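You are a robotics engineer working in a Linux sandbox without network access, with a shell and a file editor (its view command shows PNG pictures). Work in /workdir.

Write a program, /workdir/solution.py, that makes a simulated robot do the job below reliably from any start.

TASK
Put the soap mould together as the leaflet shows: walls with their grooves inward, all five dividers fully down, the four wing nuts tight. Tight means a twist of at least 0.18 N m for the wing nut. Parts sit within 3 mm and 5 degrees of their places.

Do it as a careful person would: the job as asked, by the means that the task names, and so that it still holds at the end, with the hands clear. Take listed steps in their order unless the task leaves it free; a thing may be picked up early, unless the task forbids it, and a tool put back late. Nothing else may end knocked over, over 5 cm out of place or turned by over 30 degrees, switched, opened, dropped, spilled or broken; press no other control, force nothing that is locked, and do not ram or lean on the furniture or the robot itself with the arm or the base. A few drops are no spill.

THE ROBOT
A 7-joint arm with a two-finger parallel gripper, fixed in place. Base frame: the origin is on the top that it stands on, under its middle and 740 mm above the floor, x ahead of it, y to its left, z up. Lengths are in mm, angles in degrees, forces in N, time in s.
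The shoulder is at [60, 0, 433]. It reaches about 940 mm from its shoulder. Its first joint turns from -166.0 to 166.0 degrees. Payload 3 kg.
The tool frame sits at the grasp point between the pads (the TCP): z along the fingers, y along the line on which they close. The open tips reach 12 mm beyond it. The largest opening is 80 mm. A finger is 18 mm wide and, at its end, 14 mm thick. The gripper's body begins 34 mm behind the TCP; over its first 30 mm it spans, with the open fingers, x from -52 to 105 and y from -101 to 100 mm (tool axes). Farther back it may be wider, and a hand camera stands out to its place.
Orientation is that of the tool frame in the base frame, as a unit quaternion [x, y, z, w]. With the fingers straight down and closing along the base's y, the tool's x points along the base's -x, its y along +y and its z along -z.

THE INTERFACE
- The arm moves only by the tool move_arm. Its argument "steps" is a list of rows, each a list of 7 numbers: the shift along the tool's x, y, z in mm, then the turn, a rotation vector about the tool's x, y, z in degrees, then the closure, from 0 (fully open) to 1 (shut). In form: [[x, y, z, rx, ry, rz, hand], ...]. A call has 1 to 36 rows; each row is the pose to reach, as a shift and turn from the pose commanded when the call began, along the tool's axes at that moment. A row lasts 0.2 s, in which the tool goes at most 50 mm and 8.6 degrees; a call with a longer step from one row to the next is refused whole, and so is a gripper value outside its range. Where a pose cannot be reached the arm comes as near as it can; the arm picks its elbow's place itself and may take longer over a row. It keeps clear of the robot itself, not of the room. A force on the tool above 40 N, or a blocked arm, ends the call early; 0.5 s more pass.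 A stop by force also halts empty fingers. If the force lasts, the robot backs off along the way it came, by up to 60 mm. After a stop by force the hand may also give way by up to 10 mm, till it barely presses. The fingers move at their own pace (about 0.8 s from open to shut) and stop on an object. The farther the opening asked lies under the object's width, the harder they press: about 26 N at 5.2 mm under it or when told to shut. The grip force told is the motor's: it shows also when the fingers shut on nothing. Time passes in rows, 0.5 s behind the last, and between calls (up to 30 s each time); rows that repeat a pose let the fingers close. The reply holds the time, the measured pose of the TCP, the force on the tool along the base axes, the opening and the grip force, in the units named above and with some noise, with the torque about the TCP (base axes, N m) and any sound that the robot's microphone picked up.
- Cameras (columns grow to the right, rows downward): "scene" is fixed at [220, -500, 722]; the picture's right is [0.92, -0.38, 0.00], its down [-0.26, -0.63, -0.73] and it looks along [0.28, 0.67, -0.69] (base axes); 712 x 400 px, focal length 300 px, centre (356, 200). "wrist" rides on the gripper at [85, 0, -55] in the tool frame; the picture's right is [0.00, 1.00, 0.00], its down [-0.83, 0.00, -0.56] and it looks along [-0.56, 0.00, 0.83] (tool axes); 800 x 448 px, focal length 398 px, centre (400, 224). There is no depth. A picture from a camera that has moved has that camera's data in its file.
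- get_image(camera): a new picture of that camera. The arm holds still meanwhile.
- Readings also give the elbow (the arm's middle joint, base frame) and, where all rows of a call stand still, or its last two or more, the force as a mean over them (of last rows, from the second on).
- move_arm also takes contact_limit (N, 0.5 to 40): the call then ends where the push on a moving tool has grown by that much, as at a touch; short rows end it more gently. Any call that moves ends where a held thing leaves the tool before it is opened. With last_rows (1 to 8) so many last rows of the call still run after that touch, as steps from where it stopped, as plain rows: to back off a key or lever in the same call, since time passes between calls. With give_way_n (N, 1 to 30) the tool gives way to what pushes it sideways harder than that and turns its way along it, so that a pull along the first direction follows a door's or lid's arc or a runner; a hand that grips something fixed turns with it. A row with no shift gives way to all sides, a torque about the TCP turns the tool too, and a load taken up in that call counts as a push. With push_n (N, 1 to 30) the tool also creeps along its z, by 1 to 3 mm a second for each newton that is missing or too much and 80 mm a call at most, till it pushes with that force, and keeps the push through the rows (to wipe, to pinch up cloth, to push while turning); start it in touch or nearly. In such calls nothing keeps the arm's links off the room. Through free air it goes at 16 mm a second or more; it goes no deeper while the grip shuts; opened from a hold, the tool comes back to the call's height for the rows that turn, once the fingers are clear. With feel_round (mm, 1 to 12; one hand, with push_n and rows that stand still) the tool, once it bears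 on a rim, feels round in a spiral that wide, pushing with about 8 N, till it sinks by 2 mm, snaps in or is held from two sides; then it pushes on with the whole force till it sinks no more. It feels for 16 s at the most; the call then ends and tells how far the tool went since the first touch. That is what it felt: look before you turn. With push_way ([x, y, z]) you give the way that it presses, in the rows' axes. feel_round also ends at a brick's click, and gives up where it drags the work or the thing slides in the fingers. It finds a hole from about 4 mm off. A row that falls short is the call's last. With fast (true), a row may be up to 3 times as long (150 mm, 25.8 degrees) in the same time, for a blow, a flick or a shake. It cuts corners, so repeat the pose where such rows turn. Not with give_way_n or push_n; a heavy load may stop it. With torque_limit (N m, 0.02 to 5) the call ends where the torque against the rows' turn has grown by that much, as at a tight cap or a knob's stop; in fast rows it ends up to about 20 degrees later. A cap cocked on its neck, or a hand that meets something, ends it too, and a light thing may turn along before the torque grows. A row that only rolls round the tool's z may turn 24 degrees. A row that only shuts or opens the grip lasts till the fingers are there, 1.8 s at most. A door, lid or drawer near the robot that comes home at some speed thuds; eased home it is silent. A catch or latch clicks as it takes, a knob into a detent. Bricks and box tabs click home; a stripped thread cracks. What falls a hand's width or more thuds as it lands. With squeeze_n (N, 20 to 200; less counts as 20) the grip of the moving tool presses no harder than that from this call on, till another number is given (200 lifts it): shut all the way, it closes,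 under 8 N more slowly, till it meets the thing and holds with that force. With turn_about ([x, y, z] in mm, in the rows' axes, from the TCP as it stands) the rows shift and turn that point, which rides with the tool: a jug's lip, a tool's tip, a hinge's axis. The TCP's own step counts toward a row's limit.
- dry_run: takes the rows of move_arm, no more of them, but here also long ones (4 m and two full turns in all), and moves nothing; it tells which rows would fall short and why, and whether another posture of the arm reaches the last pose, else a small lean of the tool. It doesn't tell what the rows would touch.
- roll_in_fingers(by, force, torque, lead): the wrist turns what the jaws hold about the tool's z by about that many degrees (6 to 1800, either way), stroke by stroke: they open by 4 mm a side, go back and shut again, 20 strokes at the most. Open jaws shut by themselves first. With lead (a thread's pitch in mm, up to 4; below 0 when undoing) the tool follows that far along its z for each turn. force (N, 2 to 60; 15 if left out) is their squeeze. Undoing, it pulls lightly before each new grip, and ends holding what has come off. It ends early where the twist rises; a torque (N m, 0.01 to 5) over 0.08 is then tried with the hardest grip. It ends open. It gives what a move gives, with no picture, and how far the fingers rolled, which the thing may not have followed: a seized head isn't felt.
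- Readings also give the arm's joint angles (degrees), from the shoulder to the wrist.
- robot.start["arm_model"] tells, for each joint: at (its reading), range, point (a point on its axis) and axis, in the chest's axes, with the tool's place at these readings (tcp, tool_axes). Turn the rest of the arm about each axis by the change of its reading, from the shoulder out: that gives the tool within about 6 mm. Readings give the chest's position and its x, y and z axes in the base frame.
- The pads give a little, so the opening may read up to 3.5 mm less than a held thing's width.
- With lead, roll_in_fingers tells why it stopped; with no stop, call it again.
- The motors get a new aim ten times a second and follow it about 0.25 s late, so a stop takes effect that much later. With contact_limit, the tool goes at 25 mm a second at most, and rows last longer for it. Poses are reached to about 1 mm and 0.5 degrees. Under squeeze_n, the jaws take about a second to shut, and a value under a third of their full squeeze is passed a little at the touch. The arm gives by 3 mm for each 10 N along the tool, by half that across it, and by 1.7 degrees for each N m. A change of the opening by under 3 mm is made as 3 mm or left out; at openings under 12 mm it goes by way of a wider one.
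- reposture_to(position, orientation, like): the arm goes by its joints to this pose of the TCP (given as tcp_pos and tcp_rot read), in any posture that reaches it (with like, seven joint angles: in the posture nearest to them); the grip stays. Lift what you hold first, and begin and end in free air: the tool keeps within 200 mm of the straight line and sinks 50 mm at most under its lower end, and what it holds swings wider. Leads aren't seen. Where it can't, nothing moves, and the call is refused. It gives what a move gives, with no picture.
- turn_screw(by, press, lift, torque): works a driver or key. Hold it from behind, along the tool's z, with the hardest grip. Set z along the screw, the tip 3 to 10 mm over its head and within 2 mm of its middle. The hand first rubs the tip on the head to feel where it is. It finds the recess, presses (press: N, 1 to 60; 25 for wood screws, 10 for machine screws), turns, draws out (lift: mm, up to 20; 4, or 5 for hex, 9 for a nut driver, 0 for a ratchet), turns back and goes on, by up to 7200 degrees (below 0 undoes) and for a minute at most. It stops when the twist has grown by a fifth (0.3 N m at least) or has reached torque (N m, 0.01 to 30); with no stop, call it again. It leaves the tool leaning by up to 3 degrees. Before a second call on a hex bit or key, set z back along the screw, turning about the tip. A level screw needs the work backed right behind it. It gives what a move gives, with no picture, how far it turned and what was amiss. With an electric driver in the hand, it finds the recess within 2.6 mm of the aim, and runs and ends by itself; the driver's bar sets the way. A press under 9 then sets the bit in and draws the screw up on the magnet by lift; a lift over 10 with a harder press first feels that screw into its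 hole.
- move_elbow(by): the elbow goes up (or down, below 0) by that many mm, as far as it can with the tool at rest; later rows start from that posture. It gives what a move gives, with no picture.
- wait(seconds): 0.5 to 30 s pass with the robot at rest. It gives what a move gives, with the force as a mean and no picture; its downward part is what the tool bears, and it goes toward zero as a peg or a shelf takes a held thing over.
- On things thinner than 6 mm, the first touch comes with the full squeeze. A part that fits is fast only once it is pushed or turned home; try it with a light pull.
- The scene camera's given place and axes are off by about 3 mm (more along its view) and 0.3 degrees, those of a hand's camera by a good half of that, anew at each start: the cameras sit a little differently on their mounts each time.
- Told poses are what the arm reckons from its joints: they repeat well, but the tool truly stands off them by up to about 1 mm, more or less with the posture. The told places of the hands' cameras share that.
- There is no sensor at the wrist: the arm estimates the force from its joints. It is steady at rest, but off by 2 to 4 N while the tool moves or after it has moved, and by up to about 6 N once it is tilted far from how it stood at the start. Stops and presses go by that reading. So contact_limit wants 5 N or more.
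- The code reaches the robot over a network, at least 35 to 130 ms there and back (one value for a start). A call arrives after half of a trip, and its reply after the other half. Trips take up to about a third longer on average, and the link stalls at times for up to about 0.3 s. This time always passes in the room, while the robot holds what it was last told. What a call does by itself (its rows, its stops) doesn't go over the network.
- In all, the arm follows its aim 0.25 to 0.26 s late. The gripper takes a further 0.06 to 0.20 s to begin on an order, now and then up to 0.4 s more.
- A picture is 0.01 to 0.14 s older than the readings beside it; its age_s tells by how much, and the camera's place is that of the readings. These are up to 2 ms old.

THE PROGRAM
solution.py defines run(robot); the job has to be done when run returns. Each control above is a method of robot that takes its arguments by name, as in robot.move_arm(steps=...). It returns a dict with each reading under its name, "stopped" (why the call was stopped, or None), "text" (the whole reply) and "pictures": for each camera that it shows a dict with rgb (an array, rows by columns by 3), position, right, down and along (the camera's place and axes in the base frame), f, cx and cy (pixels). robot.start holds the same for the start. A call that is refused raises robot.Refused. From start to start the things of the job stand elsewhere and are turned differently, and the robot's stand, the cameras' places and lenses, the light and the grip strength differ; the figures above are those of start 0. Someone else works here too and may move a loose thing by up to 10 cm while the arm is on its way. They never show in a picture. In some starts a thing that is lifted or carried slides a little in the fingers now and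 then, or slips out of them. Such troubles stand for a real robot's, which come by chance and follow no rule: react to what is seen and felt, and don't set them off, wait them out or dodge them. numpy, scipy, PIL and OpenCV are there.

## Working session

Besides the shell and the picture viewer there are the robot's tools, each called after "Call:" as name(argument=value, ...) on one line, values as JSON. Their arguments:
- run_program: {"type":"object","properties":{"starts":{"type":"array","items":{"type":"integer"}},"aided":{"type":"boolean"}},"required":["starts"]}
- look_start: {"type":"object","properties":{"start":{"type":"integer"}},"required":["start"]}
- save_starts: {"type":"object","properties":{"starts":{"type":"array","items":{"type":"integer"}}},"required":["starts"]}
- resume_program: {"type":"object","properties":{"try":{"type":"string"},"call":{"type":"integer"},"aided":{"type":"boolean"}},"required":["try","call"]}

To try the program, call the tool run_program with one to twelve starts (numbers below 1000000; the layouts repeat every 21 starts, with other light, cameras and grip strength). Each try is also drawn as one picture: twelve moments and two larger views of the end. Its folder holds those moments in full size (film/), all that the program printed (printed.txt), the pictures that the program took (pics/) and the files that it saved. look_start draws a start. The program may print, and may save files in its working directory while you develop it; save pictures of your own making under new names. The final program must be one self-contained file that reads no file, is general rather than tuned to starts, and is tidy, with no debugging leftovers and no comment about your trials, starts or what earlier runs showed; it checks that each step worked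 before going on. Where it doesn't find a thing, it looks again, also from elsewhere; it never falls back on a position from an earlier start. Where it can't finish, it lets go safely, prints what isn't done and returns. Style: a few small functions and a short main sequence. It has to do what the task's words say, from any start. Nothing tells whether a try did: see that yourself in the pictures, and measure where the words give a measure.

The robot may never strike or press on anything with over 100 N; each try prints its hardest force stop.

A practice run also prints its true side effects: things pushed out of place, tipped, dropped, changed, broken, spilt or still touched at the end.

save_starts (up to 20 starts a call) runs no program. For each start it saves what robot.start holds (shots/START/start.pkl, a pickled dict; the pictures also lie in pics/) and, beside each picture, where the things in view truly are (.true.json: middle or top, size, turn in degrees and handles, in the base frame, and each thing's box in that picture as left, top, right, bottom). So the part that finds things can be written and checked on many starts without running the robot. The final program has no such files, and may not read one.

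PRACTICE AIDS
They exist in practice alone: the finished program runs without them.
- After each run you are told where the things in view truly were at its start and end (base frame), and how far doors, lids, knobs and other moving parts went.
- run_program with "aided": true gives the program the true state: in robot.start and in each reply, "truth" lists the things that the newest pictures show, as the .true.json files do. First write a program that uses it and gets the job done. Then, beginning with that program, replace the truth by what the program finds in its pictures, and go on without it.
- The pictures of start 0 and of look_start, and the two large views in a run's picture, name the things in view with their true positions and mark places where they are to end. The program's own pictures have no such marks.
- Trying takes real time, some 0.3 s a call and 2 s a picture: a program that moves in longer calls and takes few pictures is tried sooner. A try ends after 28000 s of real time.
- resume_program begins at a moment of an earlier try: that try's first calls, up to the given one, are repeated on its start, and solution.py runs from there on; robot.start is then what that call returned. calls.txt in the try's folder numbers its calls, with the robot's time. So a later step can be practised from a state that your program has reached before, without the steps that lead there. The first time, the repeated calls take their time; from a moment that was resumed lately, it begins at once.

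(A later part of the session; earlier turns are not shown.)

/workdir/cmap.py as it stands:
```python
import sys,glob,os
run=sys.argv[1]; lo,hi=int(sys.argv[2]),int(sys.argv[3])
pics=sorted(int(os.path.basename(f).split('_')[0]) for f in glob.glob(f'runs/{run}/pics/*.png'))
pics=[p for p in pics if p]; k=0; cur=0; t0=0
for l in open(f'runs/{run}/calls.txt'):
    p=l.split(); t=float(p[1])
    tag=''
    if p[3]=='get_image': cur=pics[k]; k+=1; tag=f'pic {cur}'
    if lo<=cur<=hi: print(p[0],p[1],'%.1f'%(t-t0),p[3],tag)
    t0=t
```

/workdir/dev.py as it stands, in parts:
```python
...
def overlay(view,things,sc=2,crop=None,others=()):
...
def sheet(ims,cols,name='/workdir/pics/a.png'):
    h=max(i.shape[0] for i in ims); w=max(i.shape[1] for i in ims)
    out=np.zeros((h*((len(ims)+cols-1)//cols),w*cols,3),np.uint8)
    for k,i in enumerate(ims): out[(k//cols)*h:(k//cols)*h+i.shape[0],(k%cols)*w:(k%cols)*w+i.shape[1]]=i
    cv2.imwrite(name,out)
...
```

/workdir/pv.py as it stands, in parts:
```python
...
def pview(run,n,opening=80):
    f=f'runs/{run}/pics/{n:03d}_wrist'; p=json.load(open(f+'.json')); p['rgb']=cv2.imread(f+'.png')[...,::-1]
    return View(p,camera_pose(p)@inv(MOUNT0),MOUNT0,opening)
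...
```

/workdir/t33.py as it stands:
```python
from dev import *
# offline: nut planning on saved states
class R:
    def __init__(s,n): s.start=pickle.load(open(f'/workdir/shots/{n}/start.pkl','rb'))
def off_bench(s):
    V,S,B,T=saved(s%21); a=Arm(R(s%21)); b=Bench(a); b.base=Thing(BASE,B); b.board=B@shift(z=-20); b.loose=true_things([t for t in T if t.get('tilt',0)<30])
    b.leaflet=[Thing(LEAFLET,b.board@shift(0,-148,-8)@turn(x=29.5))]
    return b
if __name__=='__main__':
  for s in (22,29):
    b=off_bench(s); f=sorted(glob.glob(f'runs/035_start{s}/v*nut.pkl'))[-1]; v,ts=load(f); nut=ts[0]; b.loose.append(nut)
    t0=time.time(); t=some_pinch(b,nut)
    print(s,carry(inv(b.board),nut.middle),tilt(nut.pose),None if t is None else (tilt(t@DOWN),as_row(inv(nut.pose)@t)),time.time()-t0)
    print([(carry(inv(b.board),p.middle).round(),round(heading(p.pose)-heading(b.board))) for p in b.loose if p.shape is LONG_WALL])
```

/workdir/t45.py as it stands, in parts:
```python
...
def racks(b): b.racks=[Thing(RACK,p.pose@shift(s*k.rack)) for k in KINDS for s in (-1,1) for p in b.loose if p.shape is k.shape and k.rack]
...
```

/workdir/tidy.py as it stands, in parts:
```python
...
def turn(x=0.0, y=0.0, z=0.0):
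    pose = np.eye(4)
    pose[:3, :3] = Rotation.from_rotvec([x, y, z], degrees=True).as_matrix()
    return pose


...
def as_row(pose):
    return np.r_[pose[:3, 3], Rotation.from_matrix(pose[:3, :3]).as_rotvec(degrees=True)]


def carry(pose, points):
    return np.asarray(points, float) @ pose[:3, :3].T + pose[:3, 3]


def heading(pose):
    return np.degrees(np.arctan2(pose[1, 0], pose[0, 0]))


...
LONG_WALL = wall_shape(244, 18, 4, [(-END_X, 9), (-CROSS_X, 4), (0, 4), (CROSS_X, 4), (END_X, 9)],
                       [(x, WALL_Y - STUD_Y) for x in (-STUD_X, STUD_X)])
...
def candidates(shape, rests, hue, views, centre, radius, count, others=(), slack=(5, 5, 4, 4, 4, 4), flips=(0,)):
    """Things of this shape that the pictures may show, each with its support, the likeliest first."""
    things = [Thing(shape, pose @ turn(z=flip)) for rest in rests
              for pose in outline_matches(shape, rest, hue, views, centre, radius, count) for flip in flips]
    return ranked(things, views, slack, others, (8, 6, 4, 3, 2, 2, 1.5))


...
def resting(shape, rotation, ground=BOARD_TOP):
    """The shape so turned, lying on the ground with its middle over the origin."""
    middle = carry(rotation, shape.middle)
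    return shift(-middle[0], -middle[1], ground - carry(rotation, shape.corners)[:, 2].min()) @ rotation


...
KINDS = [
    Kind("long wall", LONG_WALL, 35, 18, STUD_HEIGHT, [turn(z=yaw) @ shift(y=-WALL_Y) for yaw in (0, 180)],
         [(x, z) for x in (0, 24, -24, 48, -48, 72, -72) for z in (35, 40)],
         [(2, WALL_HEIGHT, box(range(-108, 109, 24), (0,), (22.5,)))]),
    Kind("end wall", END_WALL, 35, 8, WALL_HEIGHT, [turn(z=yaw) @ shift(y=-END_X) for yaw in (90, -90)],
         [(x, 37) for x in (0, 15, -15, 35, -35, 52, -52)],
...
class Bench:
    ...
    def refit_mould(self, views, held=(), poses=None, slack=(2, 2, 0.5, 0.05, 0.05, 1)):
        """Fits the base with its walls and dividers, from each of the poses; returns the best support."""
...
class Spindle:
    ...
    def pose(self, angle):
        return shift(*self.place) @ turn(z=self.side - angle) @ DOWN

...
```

View /workdir/pics/a.png

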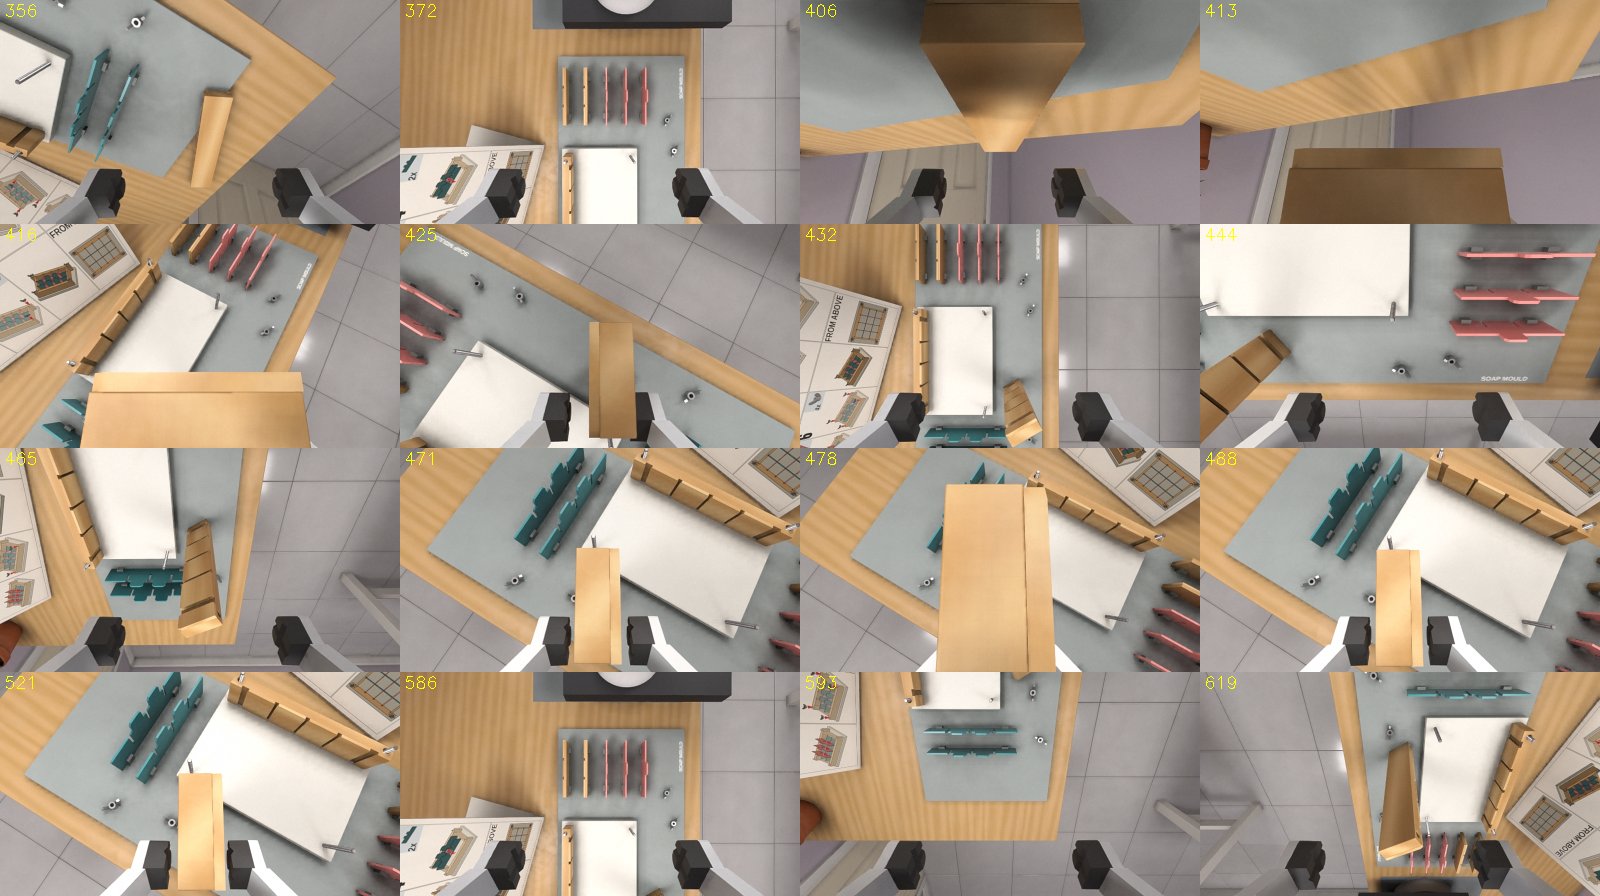

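```bash
cd /workdir && cat src/e_bench.py src/ee_survey.py
```

```text
# ---------------------------------------------------------------- what stands where

def block(xs, ys, zs):
    """The edges and the solid of a box."""
    rim = [(xs[0], ys[0]), (xs[1], ys[0]), (xs[1], ys[1]), (xs[0], ys[1])]
    return prism(layer(rim, 2, zs[0]), layer(rim, 2, zs[1])), box(xs, ys, zs)


def blocks(*boxes, spacing=8.0):
    lines, solids = zip(*[block(*sides) for sides in boxes])
    return Shape(sum(lines, []), solids, spacing=spacing)


HAND = blocks(((-22, 22), (-101, 101), (-110, -34)), ((-52, -22), (-18, 18), (-80, -37)),
              ((72, 95), (-21, 21), (-82, -48)), ((22, 106), (-21, 21), (-90, -62)),
              ((-45, 45), (-45, 45), (-250, -100)), ((-30, 30), (-90, 0), (-150, -110)))
JAWS = {side: blocks(((-9, 9), (0, side * 14), (-12, 12)), ((-10, 10), (side * 8, side * 20), (-24, -12)),
                     ((-11, 11), (side * 8, side * 26), (-34, -24)), spacing=3) for side in (-1, 1)}
PLINTH = Thing(blocks(((-150, 152), (-140, 220), (0, 102)), ((-100, 135), (-95, 95), (100, 400)), spacing=12), np.eye(4))
WRIST = blocks(((-65, 65),) * 3, spacing=15)
BOARD = blocks(((-360, 360), (-105, 215), (-BOARD_TOP, 0)))
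WALL_CORE = blocks(((-105, 105), (-9, 5), (0, WALL_HEIGHT)))  # a long wall without the ends that take the studs
RACK = blocks(((-7, 7), (-9, 9), (0, 12)), spacing=4)
LEAFLET = blocks(((-290, 290), (-200, 0), (0, 320)), spacing=12)


class Kind:
    """A sort of part.

    entry: the height over the base where it enters; seats: its poses on the base; spots: where (x, z) to grip its faces;
    holds: for taking it when it has fallen, the axis to close along, the width there and the points to grip;
    rack: how far from its middle its rack holds it; ledge (dividers): how far off the middle the wall along it stands.
    """

    def __init__(self, name, shape, hue, thickness, entry, seats, spots, holds, rack=None, ledge=None):
        self.name, self.shape, self.hue, self.thickness, self.entry = name, shape, hue, thickness, entry
        self.seats, self.spots, self.rack, self.ledge = seats, spots, rack, ledge
        self.holds, self.is_wall = holds + [(1, thickness, [(x, 0, z) for x, z in spots])], ledge is None


KINDS = [
    Kind("long wall", LONG_WALL, 35, 18, STUD_HEIGHT, [turn(z=yaw) @ shift(y=-WALL_Y) for yaw in (0, 180)],
         [(x, z) for x in (0, 24, -24, 48, -48, 72, -72) for z in (35, 40)],
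         [(2, WALL_HEIGHT, box(range(-108, 109, 24), (0,), (22.5,)))]),
    Kind("end wall", END_WALL, 35, 8, WALL_HEIGHT, [turn(z=yaw) @ shift(y=-END_X) for yaw in (90, -90)],
         [(x, 37) for x in (0, 15, -15, 35, -35, 52, -52)],
         [(2, WALL_HEIGHT, box((0, 15, -15, 35, -35, 52, -52), (0,), (22.5,)))], 45),
    Kind("long divider", LONG_DIVIDER, 187, 3, WALL_HEIGHT, [shift(y=y) for y in (-LONG_Y, LONG_Y)],
         [(0, 37), (24, 50), (-24, 50), (68, 37), (-68, 37)],
         [(0, 28, box((24, -24), (0,), (55,))), (2, 61, box((24, -24), (0,), (30.5,))),
          (2, 44, box((72, -72), (0,), (22,)))], 71, STUD_Y),
    Kind("cross divider", CROSS_DIVIDER, 358, 3, WALL_HEIGHT, [shift(x) @ turn(z=90) for x in (0, CROSS_X, -CROSS_X)],
         [(0, 50), (43, 37), (-43, 37)],
         [(0, 28, [(0, 0, 55)]), (2, 61, [(0, 0, 30.5)]), (2, 44, box((43, -43), (0,), (22,)))], 45, END_X + 1),
]


def distance(first, second):
    """About how far two things are apart."""
    relative = inv(second.pose) @ first.pose
    return min(second.shape.depth(carry(relative, first.shape.probes)).min(),
               first.shape.depth(carry(inv(relative), second.shape.probes)).min())


def near(first, second, margin):
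    """Do the things' bounding boxes come within margin of each other?"""
    (low, high), (other_low, other_high) = first.bounds, second.bounds
    return (low < other_high + margin).all() and (other_low < high + margin).all()


def overlap(first, second, depth=1.0):
    return near(first, second, 0) and distance(first, second) < -depth


def is_clear(thing, others, margin):
    return all(not near(thing, other, margin) or distance(thing, other) > margin for other in others)


class Held:
    """The shape in the fingers, and the tool's pose on it: as it was taken, and as last measured."""

    def __init__(self, shape, grip):
        self.shape, self.taken, self.grip = shape, grip, grip


class Bench:
    """The base, the parts on it and the loose ones."""

    def __init__(self, arm):
        self.arm, self.base, self.board, self.held = arm, None, None, None
        self.seated, self.loose, self.unsure, self.leaflet, self.racks = [], [], [], [], []
        self.muddled, self.trouble = True, None

    @property
    def mould(self):
        return [self.base] + [Thing(shape, self.base.pose @ pose) for shape, pose in self.seated]

    @property
    def things(self):
        return self.mould + self.loose

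    @property
    def nuts(self):
        return [thing for thing in self.loose if thing.shape is NUT]

    @property
    def cruise(self):
        """A height at which the tool passes over everything on the board."""
        tops = [thing.bounds[1][2] for thing in self.loose + self.unsure]
        return max([CRUISE] + [top + 90 for top in tops if top > 100])

    def admits(self, *poses):
        """Can the tool go through these poses, with the wrist clear of everything at the last one?"""
        if not self.arm.reaches(*poses):
            return False
        joints = self.arm.chain.solve(poses[-1]) if tilt(poses[-1] @ DOWN) > 40 else None
        if joints is None:
            return tilt(poses[-1] @ DOWN) <= 40
        wrist = Thing(WRIST, shift(*self.arm.chain.forward(joints)[1][5]))
        return wrist.bounds[0][2] > 25 and is_clear(wrist, [*self.things, *self.leaflet, PLINTH], 10)

    def room(self, tool, opening, but=None, also=(), margin=15):
        """How far the hand stays from everything; its fingers may touch the thing given as but."""
        fingers = [Thing(JAWS[side], tool @ shift(y=side * opening / 2)) for side in (-1, 1)]
        hand = Thing(HAND, tool)
        least = min(margin, hand.bounds[0][2] - BOARD_TOP)
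        things = [*self.things, *self.unsure, *self.leaflet, *self.racks, *also, PLINTH]
        for piece, thing in itertools.product([hand] + fingers, things):
            if least > 0 and (piece is hand or thing is not but) and near(piece, thing, least):
                least = min(least, distance(piece, thing))
        return least

    def look_round(self, target, distance, count, but=None):
        """Pictures of target from different sides, as many as can be had up to count."""
        arm, views, others = self.arm, [], [thing for thing in self.things if thing is not but]
        poses = [arm.facing(target, distance, yaw, lean) for yaw in range(0, 360, 30) for lean in (5, 20, 35)]
        while poses and len(views) < count:
            def merit(pose):
                eye = (pose @ arm.mount)[:3, 3]
                apart = min([0.7 * distance] + [norm(eye - view.camera[:3, 3]) for view in views])
                return 300 * apart / distance - gap(arm.aim, pose) / 10 + eye[2] / distance * 100
            pose = poses.pop(int(np.argmax([merit(pose) for pose in poses])))
            line = np.linspace(target + (0, 0, 3), (pose @ arm.mount)[:3, 3], 60)
            hidden = any(thing.shape.depth(carry(inv(thing.pose), line)).min() < 2 for thing in others)
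            if (distance > 300 or not hidden) and self.room(pose, 80) > 12 and arm.reaches(lifted(pose, CRUISE), pose):
                arm.travel(pose, self.cruise)
                views.append(arm.look())
        return views

    def free_seats(self, kind):
        taken = [pose[:2, 3] for shape, pose in self.seated if shape is kind.shape]
        return [seat for seat in kind.seats if all(norm(seat[:2, 3] - place) > 10 for place in taken)]

    def has_nut(self, stud):
        return any(shape is NUT and norm(pose[:2, 3] - stud) < 10 for shape, pose in self.seated)

    @property
    def missing_nuts(self):
        return sum(not self.has_nut(stud) for stud in STUDS) - len(self.nuts)

    def missing(self, kind):
        return len(self.free_seats(kind)) - sum(thing.shape is kind.shape for thing in self.loose)

    def refit_mould(self, views, held=(), poses=None, slack=(2, 2, 0.5, 0.05, 0.05, 1)):
        """Fits the base with its walls and dividers, from each of the poses; returns the best support."""
        shape = Assembly([(BASE, np.eye(4))] + [member for member in self.seated if member[0] is not NUT])
        guesses = [Thing(shape, pose) for pose in poses or [self.base.pose]]
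        whole, score = ranked(guesses, views, slack, self.loose + list(held))[0]
        self.base.pose = whole.pose
        return score


class Assembly:
    """Shapes at poses, taken as one shape."""

    def __init__(self, members):
        self.members = members
        self.corners = np.vstack([carry(pose, shape.corners) for shape, pose in members])

    def outline(self, eye):
        outlines = [(shape.outline(carry(inv(pose), eye)), pose) for shape, pose in self.members]
        return (np.vstack([carry(pose, points) for (points, _), pose in outlines]),
                np.vstack([tangents @ pose[:3, :3].T for (_, tangents), pose in outlines]))

    def hides(self, points, eye, skin=0.15):
        hidden = np.zeros(len(points), bool)
        for shape, pose in self.members:
            hidden[~hidden] = shape.hides(carry(inv(pose), points[~hidden]), carry(inv(pose), eye), skin)
        return hidden


# ---------------------------------------------------------------- looking over the bench

def base_poses(views, centre, radius, ahead, others=()):
    """Poses at which the pictures may show the base, with its x axis about along ahead, and their supports."""
    found = candidates(BASE, [shift(z=BOARD_TOP + BASE_HEIGHT)], None, views, centre, radius, 6, others,
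                       slack=(8, 8, 0.3, 0.05, 0.05, 3))
    return [(base.pose @ turn(z=180 * (base.pose[:2, 0] @ ahead(base.middle[:2]) < 0)), score) for base, score in found]


def find_base(bench):
    """Finds the base from high over the table; the board under it and the leaflet behind it follow from that."""
    arm = bench.arm
    arm.go(lifted(arm.pose, 400))
    side, views = bearing(arm.pose[:3, 3]), [arm.overlook()]
    eye = carry(shift(*SHOULDER) @ turn(z=side), (440, 0, 540))
    for yaw, lean in ((0, 0), (60, 25), (-60, 25), (0, 25)):
        if arm.reaches(arm.facing(eye, 0, side + yaw, lean)):
            arm.travel(arm.facing(eye, 0, side + yaw, lean), 380)
            views.append(arm.look())
        pose, score = base_poses(views, np.array([400.0, 0.0]), 600, lambda place: place - SHOULDER)[0]
        log("base", score, as_row(pose))
        if score > 0.45:
            bench.base, bench.board = Thing(BASE, pose), pose @ shift(z=-BASE_HEIGHT)
            bench.leaflet = [Thing(LEAFLET, bench.board @ shift(0, -148, -BOARD_TOP) @ turn(x=29.5))]
            return
    raise Trouble("the base of the mould is not to be seen")


def follow_base(bench, views, held=()):
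    """Finds the base anew near where it was."""
    ahead = bench.base.pose[:2, 0]
    poses = [pose for pose, _ in base_poses(views, bench.base.middle, 130, lambda _: ahead, bench.loose + list(held))]
    score = bench.refit_mould(views, held, poses + [bench.base.pose])
    log("follow", score, as_row(bench.base.pose))
    if score < 0.35:
        raise Trouble("the base of the mould is not where it was")


def overview(bench):
    """Pictures of the whole board from high up, and of its middle from closer by."""
    arm, views = bench.arm, []
    high = [(x, y, 480, 0, lean) for x, y, lean in ((-220, 0, 0), (-60, 110, 0), (130, 0, 10), (300, 90, 25))]
    close = [(150, 120, 270, 0, 20), (60, 100, 270, 180, 15), (20, 120, 270, 90, 0),
             (-120, 120, 270, 90, 25), (-60, 90, 270, -60, 10)]
    for x, y, away, yaw, lean in high + close:
        pose = arm.facing(carry(bench.board, (x, y, BASE_HEIGHT)), away, heading(bench.board) + yaw, lean)
        if arm.reaches(pose) and bench.room(pose, 80) > 10:
            arm.travel(pose, max(380 if away > 300 else 190, bench.cruise))
            views.append(arm.look())
    return views


def colour_clues(bench, kind, views):
    """For each picture a map: 1 where it shows the kind's colour on no known thing, below 0 where it shows no part."""
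    twins = [thing for thing in bench.things if any(other.shape is thing.shape and other.hue == kind.hue for other in KINDS)]
    maps = []
    for view in views:
        hues = {hue: likeness(view.light ** (1 / GAMMA), hue) > 0.3 for hue in {other.hue for other in KINDS}}
        fresh = hues[kind.hue] * view.unhidden(twins, 3)
        if kind.is_wall:  # the table is of wood, too
            fresh *= 1 - view.unhidden([Thing(BOARD, bench.board)], 1)
        maps.append(cv2.GaussianBlur(fresh - ~np.any(list(hues.values()), axis=0) * view.unhidden(), (0, 0), 1.5))
    return maps


def near_board(bench, point):
    return (abs(carry(inv(bench.board), point) - (0, 55, 0)) < (450, 220, 150)).all()


def fits_in(bench, part, depth):
    """Is the part near the board, not yet known, and inside nothing else by more than depth?"""
    core = Thing(WALL_CORE, part.pose) if part.shape is LONG_WALL else part
    return near_board(bench, part.middle) and not overlap(core, bench.base, depth) and not any(
        norm(part.middle - other.middle) < 5 or overlap(part, other, depth) for other in bench.things[1:])


def best_first(rated):
    return sorted(rated, key=lambda entry: -entry[1] - 0.2 * entry[2] - 0.02 * entry[0].pose[2, 2])


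def weighed(found, views, maps):
    """Parts with their supports, less where the pictures show no part there, and the share that has their colour."""
    clues = [mean_clue(carry(part.pose, part.shape.body), views, maps) for part, _ in found]
    return best_first([(part, score + clue.clip(None, 0).mean(), clue.clip(0, None).mean())
                       for (part, score), clue in zip(found, clues)])


def resting_parts(bench, kind, views, rests, earlier=()):
    """What may be missing parts: where they were earlier, and wherever they may rest in one of these ways."""
    found = candidates(kind.shape, rests, kind.hue, views, bench.board[:3, 3], 500, 3 * bench.missing(kind) + 2,
                       bench.things, flips=(0, 180) if kind.is_wall else (0,))
    earlier = [part for part in earlier if part.shape is kind.shape]
    found += ranked(earlier, views, (2, 2, 1, 1, 1, 1), bench.things, (3, 2, 1.5))
    return weighed(found, views, colour_clues(bench, kind, views))


def find_standing(bench, kind, views, earlier):
    """Takes in the parts that plainly stand upright, on the board or in a seat; returns the doubtful ones."""
    doubtful = []
    dropped = [Thing(kind.shape, bench.base.pose @ seat @ turn(z=yaw))
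               for seat in bench.free_seats(kind) for yaw in (0, 180)]
    for part, score, colour in resting_parts(bench, kind, views, [shift(z=BOARD_TOP)], earlier + dropped):
        if bench.missing(kind) and score > 0.35 and fits_in(bench, part, 2 if near(part, bench.base, 0) else 1):
            sure = tilt(part.pose) < 8 and score > (0.48 if colour > 0.3 else 0.58)
            log("found" if sure else "doubt", kind.name, colour, score, round(tilt(part.pose)), carry(inv(bench.board), part.middle).round())
            (bench.loose if sure else doubtful).append(part)
    return doubtful


def coloured_spots(bench, kind, views):
    """The places over the board where the pictures best show the kind's colour on no known thing."""
    spots = carry(bench.board, box(range(-420, 421, 6), range(-150, 280, 6), range(0, 100, 6)))
    clues = mean_clue(spots, views, colour_clues(bench, kind, views))
    return spots[clues > max(0.55, np.sort(clues)[-600])]


def searched(bench, kind, poses, close, views, maps):
    """Fits a part to the close pictures from these poses of its middle and, while in doubt, from poses round the best."""
    random, found, middle = np.random.default_rng(0), [], shift(*kind.shape.middle)
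    turns = [turn(x=roll) @ turn(z=flip) for roll in (0, 180) for flip in (0, 180)] if kind.is_wall else [turn()]
    for _ in range(4):
        guesses = [Thing(kind.shape, pose @ turned @ inv(middle)) for pose in poses for turned in turns]
        fits = ranked(guesses, close, (4, 4, 4, 10, 3, 3), bench.things, (9, 6, 4, 3, 2, 2, 1.5))
        found = best_first(found + [entry for entry in weighed(fits, views, maps) if fits_in(bench, entry[0], 3)])
        log("fits", [(round(float(s), 2), round(float(c), 2), round(tilt(g.pose)), *carry(inv(bench.board), g.middle).round().tolist()) for g, s, c in found[:8:2]])
        if found and found[0][1] > 0.55:
            break
        poses = [part.pose @ middle @ twist(random.normal(size=6) * (5, 5, 5, 10, 4, 5))
                 for part, _, _ in found[:4] for _ in range(8 // len(turns))]
    return found


def find_fallen(bench, kind, views, doubtful, earlier):
    """Looks closely for a missing part in any pose, where the pictures show its outline or its colour."""
    rests = [turn(x=90), turn(x=-90)] + [turn(y=90), turn(y=-90)] * kind.is_wall
    found = resting_parts(bench, kind, views, [resting(kind.shape, rest) for rest in rests], doubtful)
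    likely = [part for part, score, _ in found if score > 0.35 and fits_in(bench, part, 3)][:4]
    spots = coloured_spots(bench, kind, views)
    places = [part.middle for part in likely[:1]]
    if len(spots) > 40 and all(norm(np.median(spots, axis=0)[:2] - place[:2]) > 70 for place in places):
        places.append(np.median(spots, axis=0))
    log("places", kind.name, len(spots), len(likely), [carry(inv(bench.board), place).round() for place in places])
    unsure, bench.unsure = bench.unsure, bench.unsure + likely[:1]
    close = [view for place in places for view in bench.look_round(place, 310, 5 - len(places))]
    if not close:
        return False
    for view in close: log("close", view=view, things=bench.things)
    maps, middle = colour_clues(bench, kind, views + close), shift(*kind.shape.middle)
    poses = [shift(z=drop) @ part.pose @ middle for part in likely for drop in (0, -4, -8)]
    poses += [part.pose @ turn(x=roll) @ middle for part in earlier if part.shape is kind.shape for roll in (0, 5, -5)]
    poses += covering_poses(kind.shape, spots, views + close, maps)[:8] if len(spots) > 40 else []
    found = searched(bench, kind, poses, close, views + close, maps)
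    best = [part for part, score, _ in found if score > 0.42][:1]
    for part in best: log("fallen", kind.name, round(tilt(part.pose)), carry(inv(bench.board), part.middle).round(), view=close[0], things=bench.things + best)
    bench.loose += best
    bench.unsure = unsure + [part for part, _, colour in found[:1] if not best and colour > 0.5]
    return bool(best)


def nut_spots(bench, views, centre, radius, others, count):
    """Places where the pictures may show a nut: first those in the open, then those close beside a rack."""
    for spot, _ in specks(views, centre, radius, centre[2], others + bench.racks, count):
        if near_board(bench, spot):
            yield spot
    racks = [rack for rack in bench.racks if norm(rack.middle - centre) < radius]
    for spot, _ in specks(views, centre, radius, centre[2], others, count + len(racks)) if racks else ():
        if 1 < min(rack.shape.depth(carry(inv(rack.pose), spot[None]))[0] for rack in racks) < 20:
            yield spot


def nut_on_stud(bench, stud, views, mould):
    """A nut on the stud in the pose that suits the pictures best, and its support."""
    guesses = [Thing(NUT, bench.base.pose @ shift(*stud, WALL_HEIGHT + height) @ turn(z=yaw))
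               for height in (0, 3.5, 7, 10.5) for yaw in range(0, 180, 15)]
    return ranked(guesses, views, (0.5, 0.5, 3, 1, 1, 15), mould, (8, 6, 4, 3, 2, 2))[0]


def find_nuts(bench, views, earlier):
    """Takes in the nuts that the pictures plainly show; if some are missing, it looks closely where they may be."""
    doubtful = []
    for spot in nut_spots(bench, views, carry(bench.board, (0, 80, 5)), 460, bench.things + bench.leaflet, 12):
        if not bench.missing_nuts:
            break
        nut, score = fit_nut(spot, views, bench.things + bench.racks)
        log("speck", score, carry(inv(bench.board), spot), nut and tilt(nut.pose))
        if score > 0.3 and not any(overlap(nut, other) for other in bench.things):
            (bench.loose if score > 0.5 else doubtful).append(nut)
    for stud in STUDS:
        if bench.missing_nuts and not bench.has_nut(stud) and not bench.free_seats(KINDS[-1]):
            nut, score = nut_on_stud(bench, stud, views[-5:], bench.mould)
            log("on stud", stud, score, as_row(inv(bench.base.pose @ shift(*stud, WALL_HEIGHT)) @ nut.pose))
            bench.seated += [(NUT, inv(bench.base.pose) @ nut.pose)] * bool(score > 0.45)
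    for nut in [thing for thing in earlier if thing.shape is NUT] + doubtful:
        if bench.missing_nuts and is_clear(nut, bench.nuts, 0) and look_at_nut(bench, nut):
            bench.loose += [nut] * is_clear(nut, bench.nuts, -1)


def adjust(bench, views, by_fingers):
    """Fits all walls and dividers, the base and the pictures' poses to each other; returns the camera's mount."""
    parts = [part for part in bench.things[1:] if part.shape is not NUT]
    bench.base.pose = shift(*bench.base.pose[:2, 3], BOARD_TOP + BASE_HEIGHT) @ turn(z=heading(bench.base.pose))
    slacks = [(4, 4, 2 if by_fingers else 0.3, 0.05, 0.05, 1.5)] + [(2, 2, 2, 1, 0.5, 1)] * len(parts)
    wide = (10, 8, 6) if bench.arm.mount is bench.arm.told_mount else ()
    mount = calibrate(views, [bench.base] + parts, slacks, by_fingers, (*wide, 4, 3, 2, 2, 1.5, 1.5))
    rise = shift(z=BOARD_TOP + BASE_HEIGHT - bench.base.pose[2, 3])
    for thing in [bench.base] + parts:
        thing.pose = rise @ thing.pose
    for view in views:
        view.tool = rise @ view.tool
    return mount


def survey(bench):
    """Finds out afresh where everything is, and how the camera sits on the hand."""
    bench.arm.jaws(80)
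    first = bench.base is None
    if first:
        find_base(bench)
    views, earlier = overview(bench), bench.loose + bench.unsure
    bench.loose, bench.unsure = [], []
    follow_base(bench, views)
    adjust(bench, views, False)
    doubtful = [part for kind in KINDS[::-1] if bench.missing(kind) for part in find_standing(bench, kind, views, earlier)]
    bench.arm.mount = adjust(bench, views, True)
    log("mount", as_row(inv(bench.arm.told_mount) @ bench.arm.mount), as_row(bench.base.pose))
    if first:
        bench.board = bench.base.pose @ shift(z=-BASE_HEIGHT)
    for kind in KINDS[::-1]:
        while bench.missing(kind) and find_fallen(bench, kind, views, doubtful, earlier):
            pass
    bench.racks = bench.racks or [Thing(RACK, part.pose @ shift(side * kind.rack)) for kind in KINDS for side in (-1, 1)
                                  for part in bench.loose if part.shape is kind.shape and kind.rack and tilt(part.pose) < 10]
    find_nuts(bench, views, earlier)
```

```bash
cd /workdir && ls -t scen_*.py | head; cat $(ls -t scen_*.py | head -1); cat pv.py; cat ed.py; sed -n 150,235p src/a_geometry.py; nproc
```

```text
scen_seat.py
scen_nuts.py
scen_drop.py
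scen_walls.py
import sys; sys.path.insert(0,'/workdir')
from dev import *
def run(robot):
    rng=np.random.default_rng(int(robot.start['pictures']['wrist']['rgb'].sum())%100000)
    when={k.name:int(rng.integers(len(k.seats))) for k in KINDS}; nuts=[0]
    insert0,start0=M.insert,M.start_nut
    def let_drop(bench,what,wide):
        a=bench.arm; a.jaws(a.opening+wide); a.follow([a.aim]*3); log('INJECTED',what); bench.held=None
        a.go(shift(z=60)@a.aim); raise Trouble('injected')
    def insert(bench,kind,seat):
        when[kind.name]-=1
        if when[kind.name]==-1:
            hover(bench,seat,kind.entry+8,see_held)
            goal=bench.base.pose@seat@bench.held.grip
            bench.arm.settle(shift(z=kind.entry+4)@goal,kind.shape.corners[:,0].max())
            if kind.shape is not LONG_WALL: bench.arm.line(shift(z=kind.entry-rng.uniform(4,20))@goal,step=2,contact_limit=10)
            let_drop(bench,kind.name,14)
        insert0(bench,kind,seat)
    def start_nut(bench,stud):
        nuts[0]+=1; a,held=bench.arm,bench.held
        if nuts[0]==1:
            sp=Spindle(bench,stud); seat=shift(*stud)@turn(z=heading(sp.pose(sp.angle)@inv(held.grip))-heading(bench.base.pose))
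            hover(bench,seat,STUD_HEIGHT+8,see_nut); a.settle(bench.base.pose@shift(z=STUD_HEIGHT+1.5)@seat@held.grip,tolerance=0.3)
            let_drop(bench,'nut on stud',12)
        if nuts[0]==2:
            rack=max(bench.racks,key=lambda r:carry(inv(bench.board),r.middle)@(rng.choice([-1,1])*0.2,1,0))
            spot=carry(inv(bench.board),rack.middle)[:2]+turn(z=rng.uniform(0,180))[:2,0]*15
            a.travel(bench.board@shift(*spot,22)@turn(z=rng.uniform(-60,60)+heading(a.pose)-heading(bench.board))@DOWN@shift(z=-15))
            let_drop(bench,'nut by rack',12)
        start0(bench,stud)
    M.insert,M.start_nut=insert,start_nut
    cap_surveys(16)
    try: M.run(robot)
    except Enough: print('ENOUGH')
from t45 import *
np.set_printoptions(precision=2)
def pview(run,n,opening=80):
    f=f'runs/{run}/pics/{n:03d}_wrist'; p=json.load(open(f+'.json')); p['rgb']=cv2.imread(f+'.png')[...,::-1]
    return View(p,camera_pose(p)@inv(MOUNT0),MOUNT0,opening)
def seat_all(b,upto,part=0):
    for k in KINDS[:upto]:
        b.loose=[p for p in b.loose if p.shape is not k.shape]; b.seated+=[(k.shape,q) for q in k.seats]
def sub(f,a,b):
    s=open('/workdir/src/'+f).read(); assert s.count(a)==1,(f,a,s.count(a)); open('/workdir/src/'+f,'w').write(s.replace(a,b))
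def func(f,name,new):
    import re
    s=open('/workdir/src/'+f).read()
    m=re.search(r'^(def|class) '+name+r'\b.*?(?=^\S|\Z)',s[:0]+s,flags=re.S|re.M) 
    start=m.start(); n=re.search(r'\n\n\n(?=\S)',s[start:]); end=start+n.start() if n else len(s.rstrip('\n'))
    open('/workdir/src/'+f,'w').write(s[:start]+new.strip('\n')+s[end:])
STUDS = [(x, y) for x in (STUD_X, -STUD_X) for y in (STUD_Y, -STUD_Y)]


def base_shape():
    """The origin is the middle of the plate's top; its rounded rim shows a little lower."""
    rim = [(-131, -91), (131, -91), (131, 91), (-131, 91)]
    lines = [layer(rim, 2, -1.4)] + [ring(x, y, STUD_HEIGHT, 2.2, 8) for x, y in STUDS]
    solids = [box((-131, 131), (-91, 91), (-BASE_HEIGHT, -1.4))]
    solids += [np.vstack([ring(x, y, z, 2.9, 8) for z in (0, STUD_HEIGHT - 1)]) for x, y in STUDS]
    return Shape(lines, solids, [(x, y, (0, 3.0), (STUD_HEIGHT - 1, 3.0)) for x, y in STUDS])


def wall_shape(length, thickness, depth, grooves, holes=(), lead=0):
    """The origin is under the middle; the grooves, as (x, width), open toward +y."""
    front, floor, end = thickness / 2, thickness / 2 - depth, length / 2

    def plan(flare):
        corners = [(end, front), (end, -front), (-end, -front), (-end, front)]
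        for x, width in grooves:
            half = width / 2 + flare
            corners += [(x - half, front), (x - half, floor), (x + half, floor), (x + half, front)]
        return corners

    lines = prism(layer(plan(0), 2, 0), layer(plan(0), 2, WALL_HEIGHT))
    lines[1] = layer(plan(1), 2, WALL_HEIGHT)
    for upright in lines[2:6]:
        upright[0, 2] = lead
    corners = lines[0][:4]
    tapered, raised = corners - corners * (lead / length, 0, 0), corners + (0, 0, lead)
    lines[0] = np.vstack([tapered[0], raised[:2], tapered[1:3], raised[2:], tapered[3], lines[0][4:-1], tapered[0]])
    lines += [ring(x, y, z, 4.0, 8) for x, y in holes for z in (0, WALL_HEIGHT)]
    lands = [-end] + [x + side * width / 2 for x, width in grooves for side in (-1, 1)] + [end]
    solids = [box((-end, end), (-front, floor), (0, WALL_HEIGHT))]
    solids += [box(lands[k:k + 2], (floor - 1, front), (0, WALL_HEIGHT)) for k in range(0, len(lands), 2)]
    return Shape(lines, solids)


def divider_shape(length, tabs, top_slots=(), bottom_slots=()):
    """The origin is under the middle."""
    end, top = length / 2, 44.0
    slot = [(-3.5, 0), (-2, 3), (-2, 22), (2, 22), (2, 3), (3.5, 0)]
    lower = [[(x + dx, dz) for dx, dz in slot] for x in bottom_slots]
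    upper = [[(x - dx, top - dz) for dx, dz in slot] for x in top_slots]
    upper += [[(x + 14, top), (x + 14, TAB_TOP - 4), (x + 10, TAB_TOP), (x - 10, TAB_TOP),
               (x - 14, TAB_TOP - 4), (x - 14, top)] for x in tabs]
    outline = [(-end, top), (-end, 3), (1.5 - end, 0), *sum(lower, []), (end - 1.5, 0), (end, 3), (end, top)]
    outline += sum(sorted(upper, reverse=True), [])
    lands = [-end] + [x + side * 2 for x in top_slots for side in (-1, 1)] + [end]
    solids = [box((-end, end), (-1.5, 1.5), (0, top / 2))]
    solids += [box(lands[k:k + 2], (-1.5, 1.5), (top / 2 - 1, top)) for k in range(0, len(lands), 2)]
    solids += [box((x - 14, x + 14), (-1.5, 1.5), (top - 1, TAB_TOP)) for x in tabs]
    lines = prism(layer(outline, 1, -1.5), layer(outline, 1, 1.5))
    return Shape(lines, solids, marks=lines[2:])


def nut_shape():
    """The origin is under the boss; the wings spread along x."""
    wing = [(6.6, 1.4), (11.1, 3.0), (16.0, 10.9), (15.5, 16.1), (10.9, 17.0), (5.3, 9.4)]
    lines = [ring(0, 0, 0, 6.9, 24), ring(0, 0, 9.1, 5.5, 20), ring(0, 0, 0, 3.8, 14), ring(0, 0, 9.1, 3.1, 12)]
    solids = [np.vstack([ring(0, 0, 0, 6.9, 16), ring(0, 0, 9.1, 5.5, 16)])]
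    for side in (-1, 1):
        faces = [layer([(side * x, z) for x, z in wing], 1, y) for y in (-1.5, 1.5)]
        lines += prism(*faces)
        solids.append(np.vstack(faces))
    return Shape(lines, solids, [(0, 0, (0, 6.9), (9.1, 5.5))], spacing=1.5)


def finger_shape(side):
    """In the tool's axes, from the face of the pad."""
    def slab(x, ys, zs):
        return box((-x, x), side * np.array(ys), zs)
    lines = [np.array([(8.55, side * y, z) for y, z in ((1, 9.65), (9.4, 9.65), (9.4, -5.3), (2, -5.3))]),
             np.array([(-7.95, side * y, -5.85) for y in (2, 7)])]
    stem = np.vstack([slab(8, (8, 14), (-4,)), slab(10.5, (8, 26), (-34,))])
    return Shape(lines, [slab(7.9, (0, 14), (-5.3, 9.65)) + (0.3, 0, 0), stem], spacing=1.0)


BASE = base_shape()
LONG_WALL = wall_shape(244, 18, 4, [(-END_X, 9), (-CROSS_X, 4), (0, 4), (CROSS_X, 4), (END_X, 9)],
                       [(x, WALL_Y - STUD_Y) for x in (-STUD_X, STUD_X)])
END_WALL = wall_shape(132, 8, 3, [(-LONG_Y, 4), (LONG_Y, 4)], lead=3)
LONG_DIVIDER = divider_shape(194, (-24, 24), top_slots=(-CROSS_X, 0, CROSS_X))
CROSS_DIVIDER = divider_shape(132, (0,), bottom_slots=(-LONG_Y, LONG_Y))
NUT = nut_shape()
FINGERS = {side: finger_shape(side) for side in (-1, 1)}

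2
```

```bash
cd /workdir && cat t45.py; echo ------; cat scen_walls.py; echo -----; cat scen_drop.py; python cmap.py 058_start111 400 490; python cmap.py 058_start111 610 690
```

```text
from dev import *
from t33 import off_bench
from collections import Counter
M.log=lambda *a,**k:None
np.set_printoptions(precision=0)
def racks(b): b.racks=[Thing(RACK,p.pose@shift(s*k.rack)) for k in KINDS for s in (-1,1) for p in b.loose if p.shape is k.shape and k.rack]
def case(s,k,x,y,yaw,roll,ground):
    b=off_bench(s); racks(b); kind=KINDS[k]
    for kk in KINDS[:k]:
        b.loose=[p for p in b.loose if p.shape is not kk.shape]; b.seated+=[(kk.shape,q) for q in kk.seats]
    part=Thing(kind.shape,shift(z=-8)@b.board@shift(x,y)@turn(z=yaw)@resting(kind.shape,turn(x=roll),ground))
    b.seated+=[(kind.shape,q) for q in kind.seats[1:]]; b.loose=[p for p in b.loose if not overlap(p,part) and p.shape is not kind.shape]+[part]
    return b,kind,part
CASES=((2,0,400,110,75.7,95,0),(17,0,300,35,90,-90,8),(4,0,300,35,90,90,8),(4,1,-255,-58,0,90,20),(15,1,-255,-58,0,-90,20),(4,2,255,30,90,90,8),(15,2,195,30,90,-90,20),(4,3,-255,140,0,-90,8),(15,3,-255,40,0,90,20),(1,3,-255,40,0,40,8))
if __name__=='__main__':
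  for c in CASES:
    b,kind,part=case(*c); C=Counter()
    for t,o,h in part_pinches(b,kind,part):
        if not b.arm.chain.may_reach(t): C['far']+=1; continue
        if b.room(t,o,part,(),2)<=1.5:
            hand=Thing(HAND,t); fs=[Thing(JAWS[side],t@shift(y=side*o/2)) for side in (-1,1)]
            if hand.bounds[0][2]-8<1.5: C['hand low']+=1; continue
            for nm,piece in (('hand',hand),('fing',fs[0]),('fing',fs[1])):
                hit=[th for th in [*b.things,*b.leaflet,*b.racks,PLINTH] if (piece is hand or th is not part) and near(piece,th,2) and distance(piece,th)<=1.5]
                if hit: C[nm+'-'+([k for k,v in vars(M).items() if v is hit[0].shape]+['plinth'])[0]]+=1; break
            continue
        if not b.arm.reaches(t): C['no ik']+=1; continue
        if not b.arm.reaches(shift(z=115)@t): C['no ik above']+=1; continue
        if not b.admits(shift(z=115)@t,t): C['wrist']+=1; continue
        C['ok']+=1
        if C['ok']>10: break
    print(c,kind.name,part.middle,dict(C),flush=True)
------
import sys; sys.path.insert(0,'/workdir')
from dev import *
def run(robot):
    bench=Bench(Arm(robot)); kind=KINDS[0]; cap_surveys(4)
    try:
        while bench.free_seats(kind):
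            if not persist(bench,place,kind):
                print('FAILED',kind.name,bench.trouble); return
    except Enough: print('ENOUGH'); return
    print('OK')
-----
import sys; sys.path.insert(0,'/workdir')
from dev import *
DROP={'long wall':0.6,'end wall':1,'long divider':1,'cross divider':1}
def run(robot):
    rng=np.random.default_rng(int(robot.start['pictures']['wrist']['rgb'].sum())%100000)
    todo={k for k,p in DROP.items() if rng.random()<p}
    take0=M.take
    def take(bench,kind,part,grasp):
        take0(bench,kind,part,grasp)
        if kind.name in todo:
            todo.remove(kind.name); a=bench.arm
            roll,dx,dy=rng.choice([-1,1])*rng.uniform(5,22),rng.uniform(-10,10),rng.uniform(-15,15)
            if kind.shape is LONG_WALL: roll=abs(roll)*np.sign(part.pose[:2,1]@(part.middle[:2]-SHOULDER))
            p=a.pose@inv(bench.held.grip)
            a.line(p@shift(dx,dy,20)@turn(x=roll)@shift(z=-25)@bench.held.grip); a.jaws(40); a.follow([a.aim]*3)
            log('INJECTED',kind.name,roll,dx,dy); bench.held=None
            raise Trouble('injected')
    M.take=take
    bench=Bench(Arm(robot))
    cap_surveys(10)
    try:
        for kind in KINDS:
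            while bench.free_seats(kind):
                if not persist(bench,place,kind):
                    print('FAILED',kind.name,bench.trouble); return
        look_over(bench)
    except Enough: print('ENOUGH'); return
    print('OK')
356 798.6 0.1 get_image pic 400
357 828.3 29.7 move_arm 
358 830.5 2.2 move_arm 
359 831.6 1.1 move_elbow 
360 832.6 1.0 move_arm 
361 832.7 0.1 get_image pic 406
362 834.6 1.9 move_arm 
363 836.6 2.0 move_arm 
364 837.6 1.0 move_arm 
365 839.2 1.6 move_arm 
366 840.8 1.6 move_arm 
367 842.3 1.5 move_arm 
368 842.3 0.0 get_image pic 413
369 844.7 2.4 move_arm 
370 848.5 3.8 move_arm 
371 848.5 0.0 get_image pic 416
372 853.4 4.9 move_arm 
373 855.8 2.4 move_arm 
374 856.7 0.9 move_arm 
375 858.2 1.5 move_arm 
376 859.5 1.3 move_arm 
377 862.8 3.3 move_arm 
378 863.5 0.7 move_arm 
379 864.5 1.0 move_arm 
380 864.5 0.0 get_image pic 425
381 865.5 1.0 move_arm 
382 866.9 1.4 move_arm 
383 868.0 1.1 move_arm 
384 870.4 2.4 move_arm 
385 870.4 0.0 get_image pic 430
386 872.4 2.0 move_arm 
387 872.4 0.0 get_image pic 432
388 874.0 1.6 move_arm 
389 874.0 0.0 get_image pic 434
390 875.4 1.4 move_arm 
391 875.4 0.0 get_image pic 436
392 876.6 1.2 move_arm 
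393 877.9 1.3 move_arm 
394 878.0 0.1 get_image pic 440
395 879.3 1.3 move_arm 
396 882.7 3.4 move_arm 
397 884.0 1.3 move_arm 
398 884.1 0.1 get_image pic 444
399 885.4 1.3 move_arm 
400 890.0 4.6 move_arm 
401 891.4 1.4 move_arm 
402 892.5 1.1 move_arm 
403 892.5 0.0 get_image pic 449
404 914.4 21.9 move_arm 
405 915.9 1.5 move_arm 
406 915.9 0.0 get_image pic 452
407 920.5 4.6 move_arm 
408 923.6 3.1 move_arm 
409 924.4 0.8 move_arm 
410 924.4 0.0 get_image pic 457
411 925.2 0.8 move_arm 
412 928.7 3.5 move_arm 
413 929.5 0.8 move_arm 
414 929.5 0.0 get_image pic 461
415 930.3 0.8 move_arm 
416 932.6 2.3 move_arm 
417 933.3 0.7 move_arm 
418 933.4 0.1 get_image pic 465
419 957.2 23.8 move_arm 
420 957.9 0.7 move_arm 
421 962.1 4.2 move_arm 
422 962.9 0.8 move_arm 
423 963.8 0.9 move_arm 
424 963.9 0.1 get_image pic 471
425 965.8 1.9 move_arm 
426 967.5 1.7 move_arm 
427 968.4 0.9 move_arm 
428 969.4 1.0 move_arm 
429 970.9 1.5 move_arm 
430 972.2 1.3 move_arm 
431 972.3 0.1 get_image pic 478
432 977.7 5.4 move_arm 
433 979.9 2.2 move_arm 
434 981.1 1.2 move_arm 
435 982.5 1.4 move_arm 
436 983.9 1.4 move_arm 
437 984.6 0.7 move_arm 
438 985.3 0.7 move_arm 
439 986.4 1.1 move_arm 
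440 986.5 0.1 get_image pic 488
441 988.4 1.9 move_arm 
442 990.1 1.7 move_arm 
443 991.0 0.9 move_arm 
444 992.0 1.0 move_arm 
445 993.5 1.5 move_arm 
446 994.8 1.3 move_arm 
559 1169.3 0.1 get_image pic 610
560 1173.9 4.6 move_arm 
561 1175.3 1.4 move_arm 
562 1176.0 0.7 move_arm 
563 1176.0 0.0 get_image pic 614
564 1176.8 0.8 move_arm 
565 1180.2 3.4 move_arm 
566 1181.4 1.2 move_elbow 
567 1182.2 0.8 move_arm 
568 1182.2 0.0 get_image pic 619
569 1183.0 0.8 move_arm 
570 1187.5 4.5 move_arm 
571 1189.0 1.5 move_arm 
572 1189.8 0.8 move_arm 
573 1189.8 0.0 get_image pic 624
574 1209.5 19.7 move_arm 
575 1210.3 0.8 move_arm 
576 1213.8 3.5 move_arm 
577 1214.6 0.8 move_arm 
578 1215.5 0.9 move_arm 
579 1215.5 0.0 get_image pic 631
580 1217.5 2.0 move_arm 
581 1219.5 2.0 move_arm 
582 1220.4 0.9 move_arm 
583 1221.6 1.2 move_arm 
584 1223.1 1.5 move_arm 
585 1224.4 1.3 move_arm 
586 1224.5 0.1 get_image pic 638
587 1230.1 5.6 move_arm 
588 1232.4 2.3 move_arm 
589 1233.5 1.1 move_arm 
590 1234.8 1.3 move_arm 
591 1236.2 1.4 move_arm 
592 1237.0 0.8 move_arm 
593 1237.7 0.7 move_arm 
594 1238.6 0.9 move_arm 
595 1238.7 0.1 get_image pic 647
596 1240.6 1.9 move_arm 
597 1242.3 1.7 move_arm 
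598 1243.2 0.9 move_arm 
599 1244.2 1.0 move_arm 
600 1245.7 1.5 move_arm 
601 1247.3 1.6 move_arm 
602 1247.3 0.0 get_image pic 654
603 1252.8 5.5 move_arm 
604 1255.2 2.4 move_arm 
605 1256.1 0.9 move_arm 
606 1257.4 1.3 move_arm 
607 1258.8 1.4 move_arm 
608 1259.5 0.7 move_arm 
609 1260.3 0.8 move_arm 
610 1261.2 0.9 move_arm 
611 1261.2 0.0 get_image pic 663
612 1263.1 1.9 move_arm 
613 1264.9 1.8 move_arm 
614 1265.8 0.9 move_arm 
615 1267.0 1.2 move_arm 
616 1268.5 1.5 move_arm 
617 1270.0 1.5 move_arm 
618 1270.1 0.1 get_image pic 670
619 1271.2 1.1 move_arm 
620 1271.3 0.1 get_image pic 672
621 1276.4 5.1 move_arm 
622 1277.3 0.9 move_arm 
623 1278.0 0.7 move_arm 
624 1279.2 1.2 move_arm 
625 1280.7 1.5 move_arm 
626 1284.9 4.2 move_arm 
627 1284.9 0.0 get_image pic 680
628 1286.9 2.0 move_arm 
629 1286.9 0.0 get_image pic 682
630 1288.5 1.6 move_arm 
631 1288.5 0.0 get_image pic 684
632 1289.9 1.4 move_arm 
633 1289.9 0.0 get_image pic 686
634 1291.7 1.8 move_arm 
635 1291.7 0.0 get_image pic 688
636 1296.3 4.6 move_arm 
637 1298.4 2.1 move_arm 
638 1299.8 1.4 move_elbow 
```

```bash
cd /workdir && grep -n "def off_bench" -A14 t33.py; cat > t70.py <<'E'
from pv import *
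run='058_start111'
b=off_bench(6); racks(b)
print('board',as_row(b.board),heading(b.board))
b.loose=[p for p in b.loose if p.shape is not LONG_WALL]
views=[pview(run,n) for n in (452,457,461,465)]
seat=KINDS[0].seats[0]; b.seated=[(LONG_WALL,seat)]
print(b.refit_mould([pview(run,n) for n in (430,432,434,436,440,444,449)]),as_row(inv(b.board)@b.base.pose))
kind=KINDS[0]
found=candidates(kind.shape,[resting(kind.shape,r) for r in (turn(y=90),turn(y=-90))],kind.hue,views,b.board[:3,3],500,4,b.things,flips=(0,180))
for p,s in found[:4]: print(s,carry(inv(b.board),p.middle),p.pose[2,:3],heading(p.pose@turn(y=90)))
pickle.dump((b.base.pose,found[0][0].pose),open('w111.pkl','wb'))
sheet([overlay(v,[found[0][0]]+b.mould,sc=1) for v in views],2)
E
python t70.py
```

```text
5:def off_bench(s):
6-    V,S,B,T=saved(s%21); a=Arm(R(s%21)); b=Bench(a); b.base=Thing(BASE,B); b.board=B@shift(z=-20); b.loose=true_things([t for t in T if t.get('tilt',0)<30])
7-    b.leaflet=[Thing(LEAFLET,b.board@shift(0,-148,-8)@turn(x=29.5))]
8-    return b
9-if __name__=='__main__':
10-  for s in (22,29):
11-    b=off_bench(s); f=sorted(glob.glob(f'runs/035_start{s}/v*nut.pkl'))[-1]; v,ts=load(f); nut=ts[0]; b.loose.append(nut)
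12-    t0=time.time(); t=some_pinch(b,nut)
13-    print(s,carry(inv(b.board),nut.middle),tilt(nut.pose),None if t is None else (tilt(t@DOWN),as_row(inv(nut.pose)@t)),time.time()-t0)
14-    print([(carry(inv(b.board),p.middle).round(),round(heading(p.pose)-heading(b.board))) for p in b.loose if p.shape is LONG_WALL])
board [550. -55.   8.   0.   0.   0.] 0.0
0.4066372270472175 [ 2.78 -0.27 20.1   0.01  0.02  0.07]
0.4594743568136464 [ 66.86 140.33 123.82] [-1.   -0.01 -0.  ] -59.32559155908611
0.4566933114928035 [ 66.84 140.35 123.82] [ 1.   -0.01  0.  ] 120.62382850019779
0.38939634702530507 [ 66.51 140.35 123.38] [ 1.  0. -0.] -59.45610873057075
0.3865992556338993 [ 66.52 140.35 123.38] [-1.  0.  0.] 120.55704181495598
```

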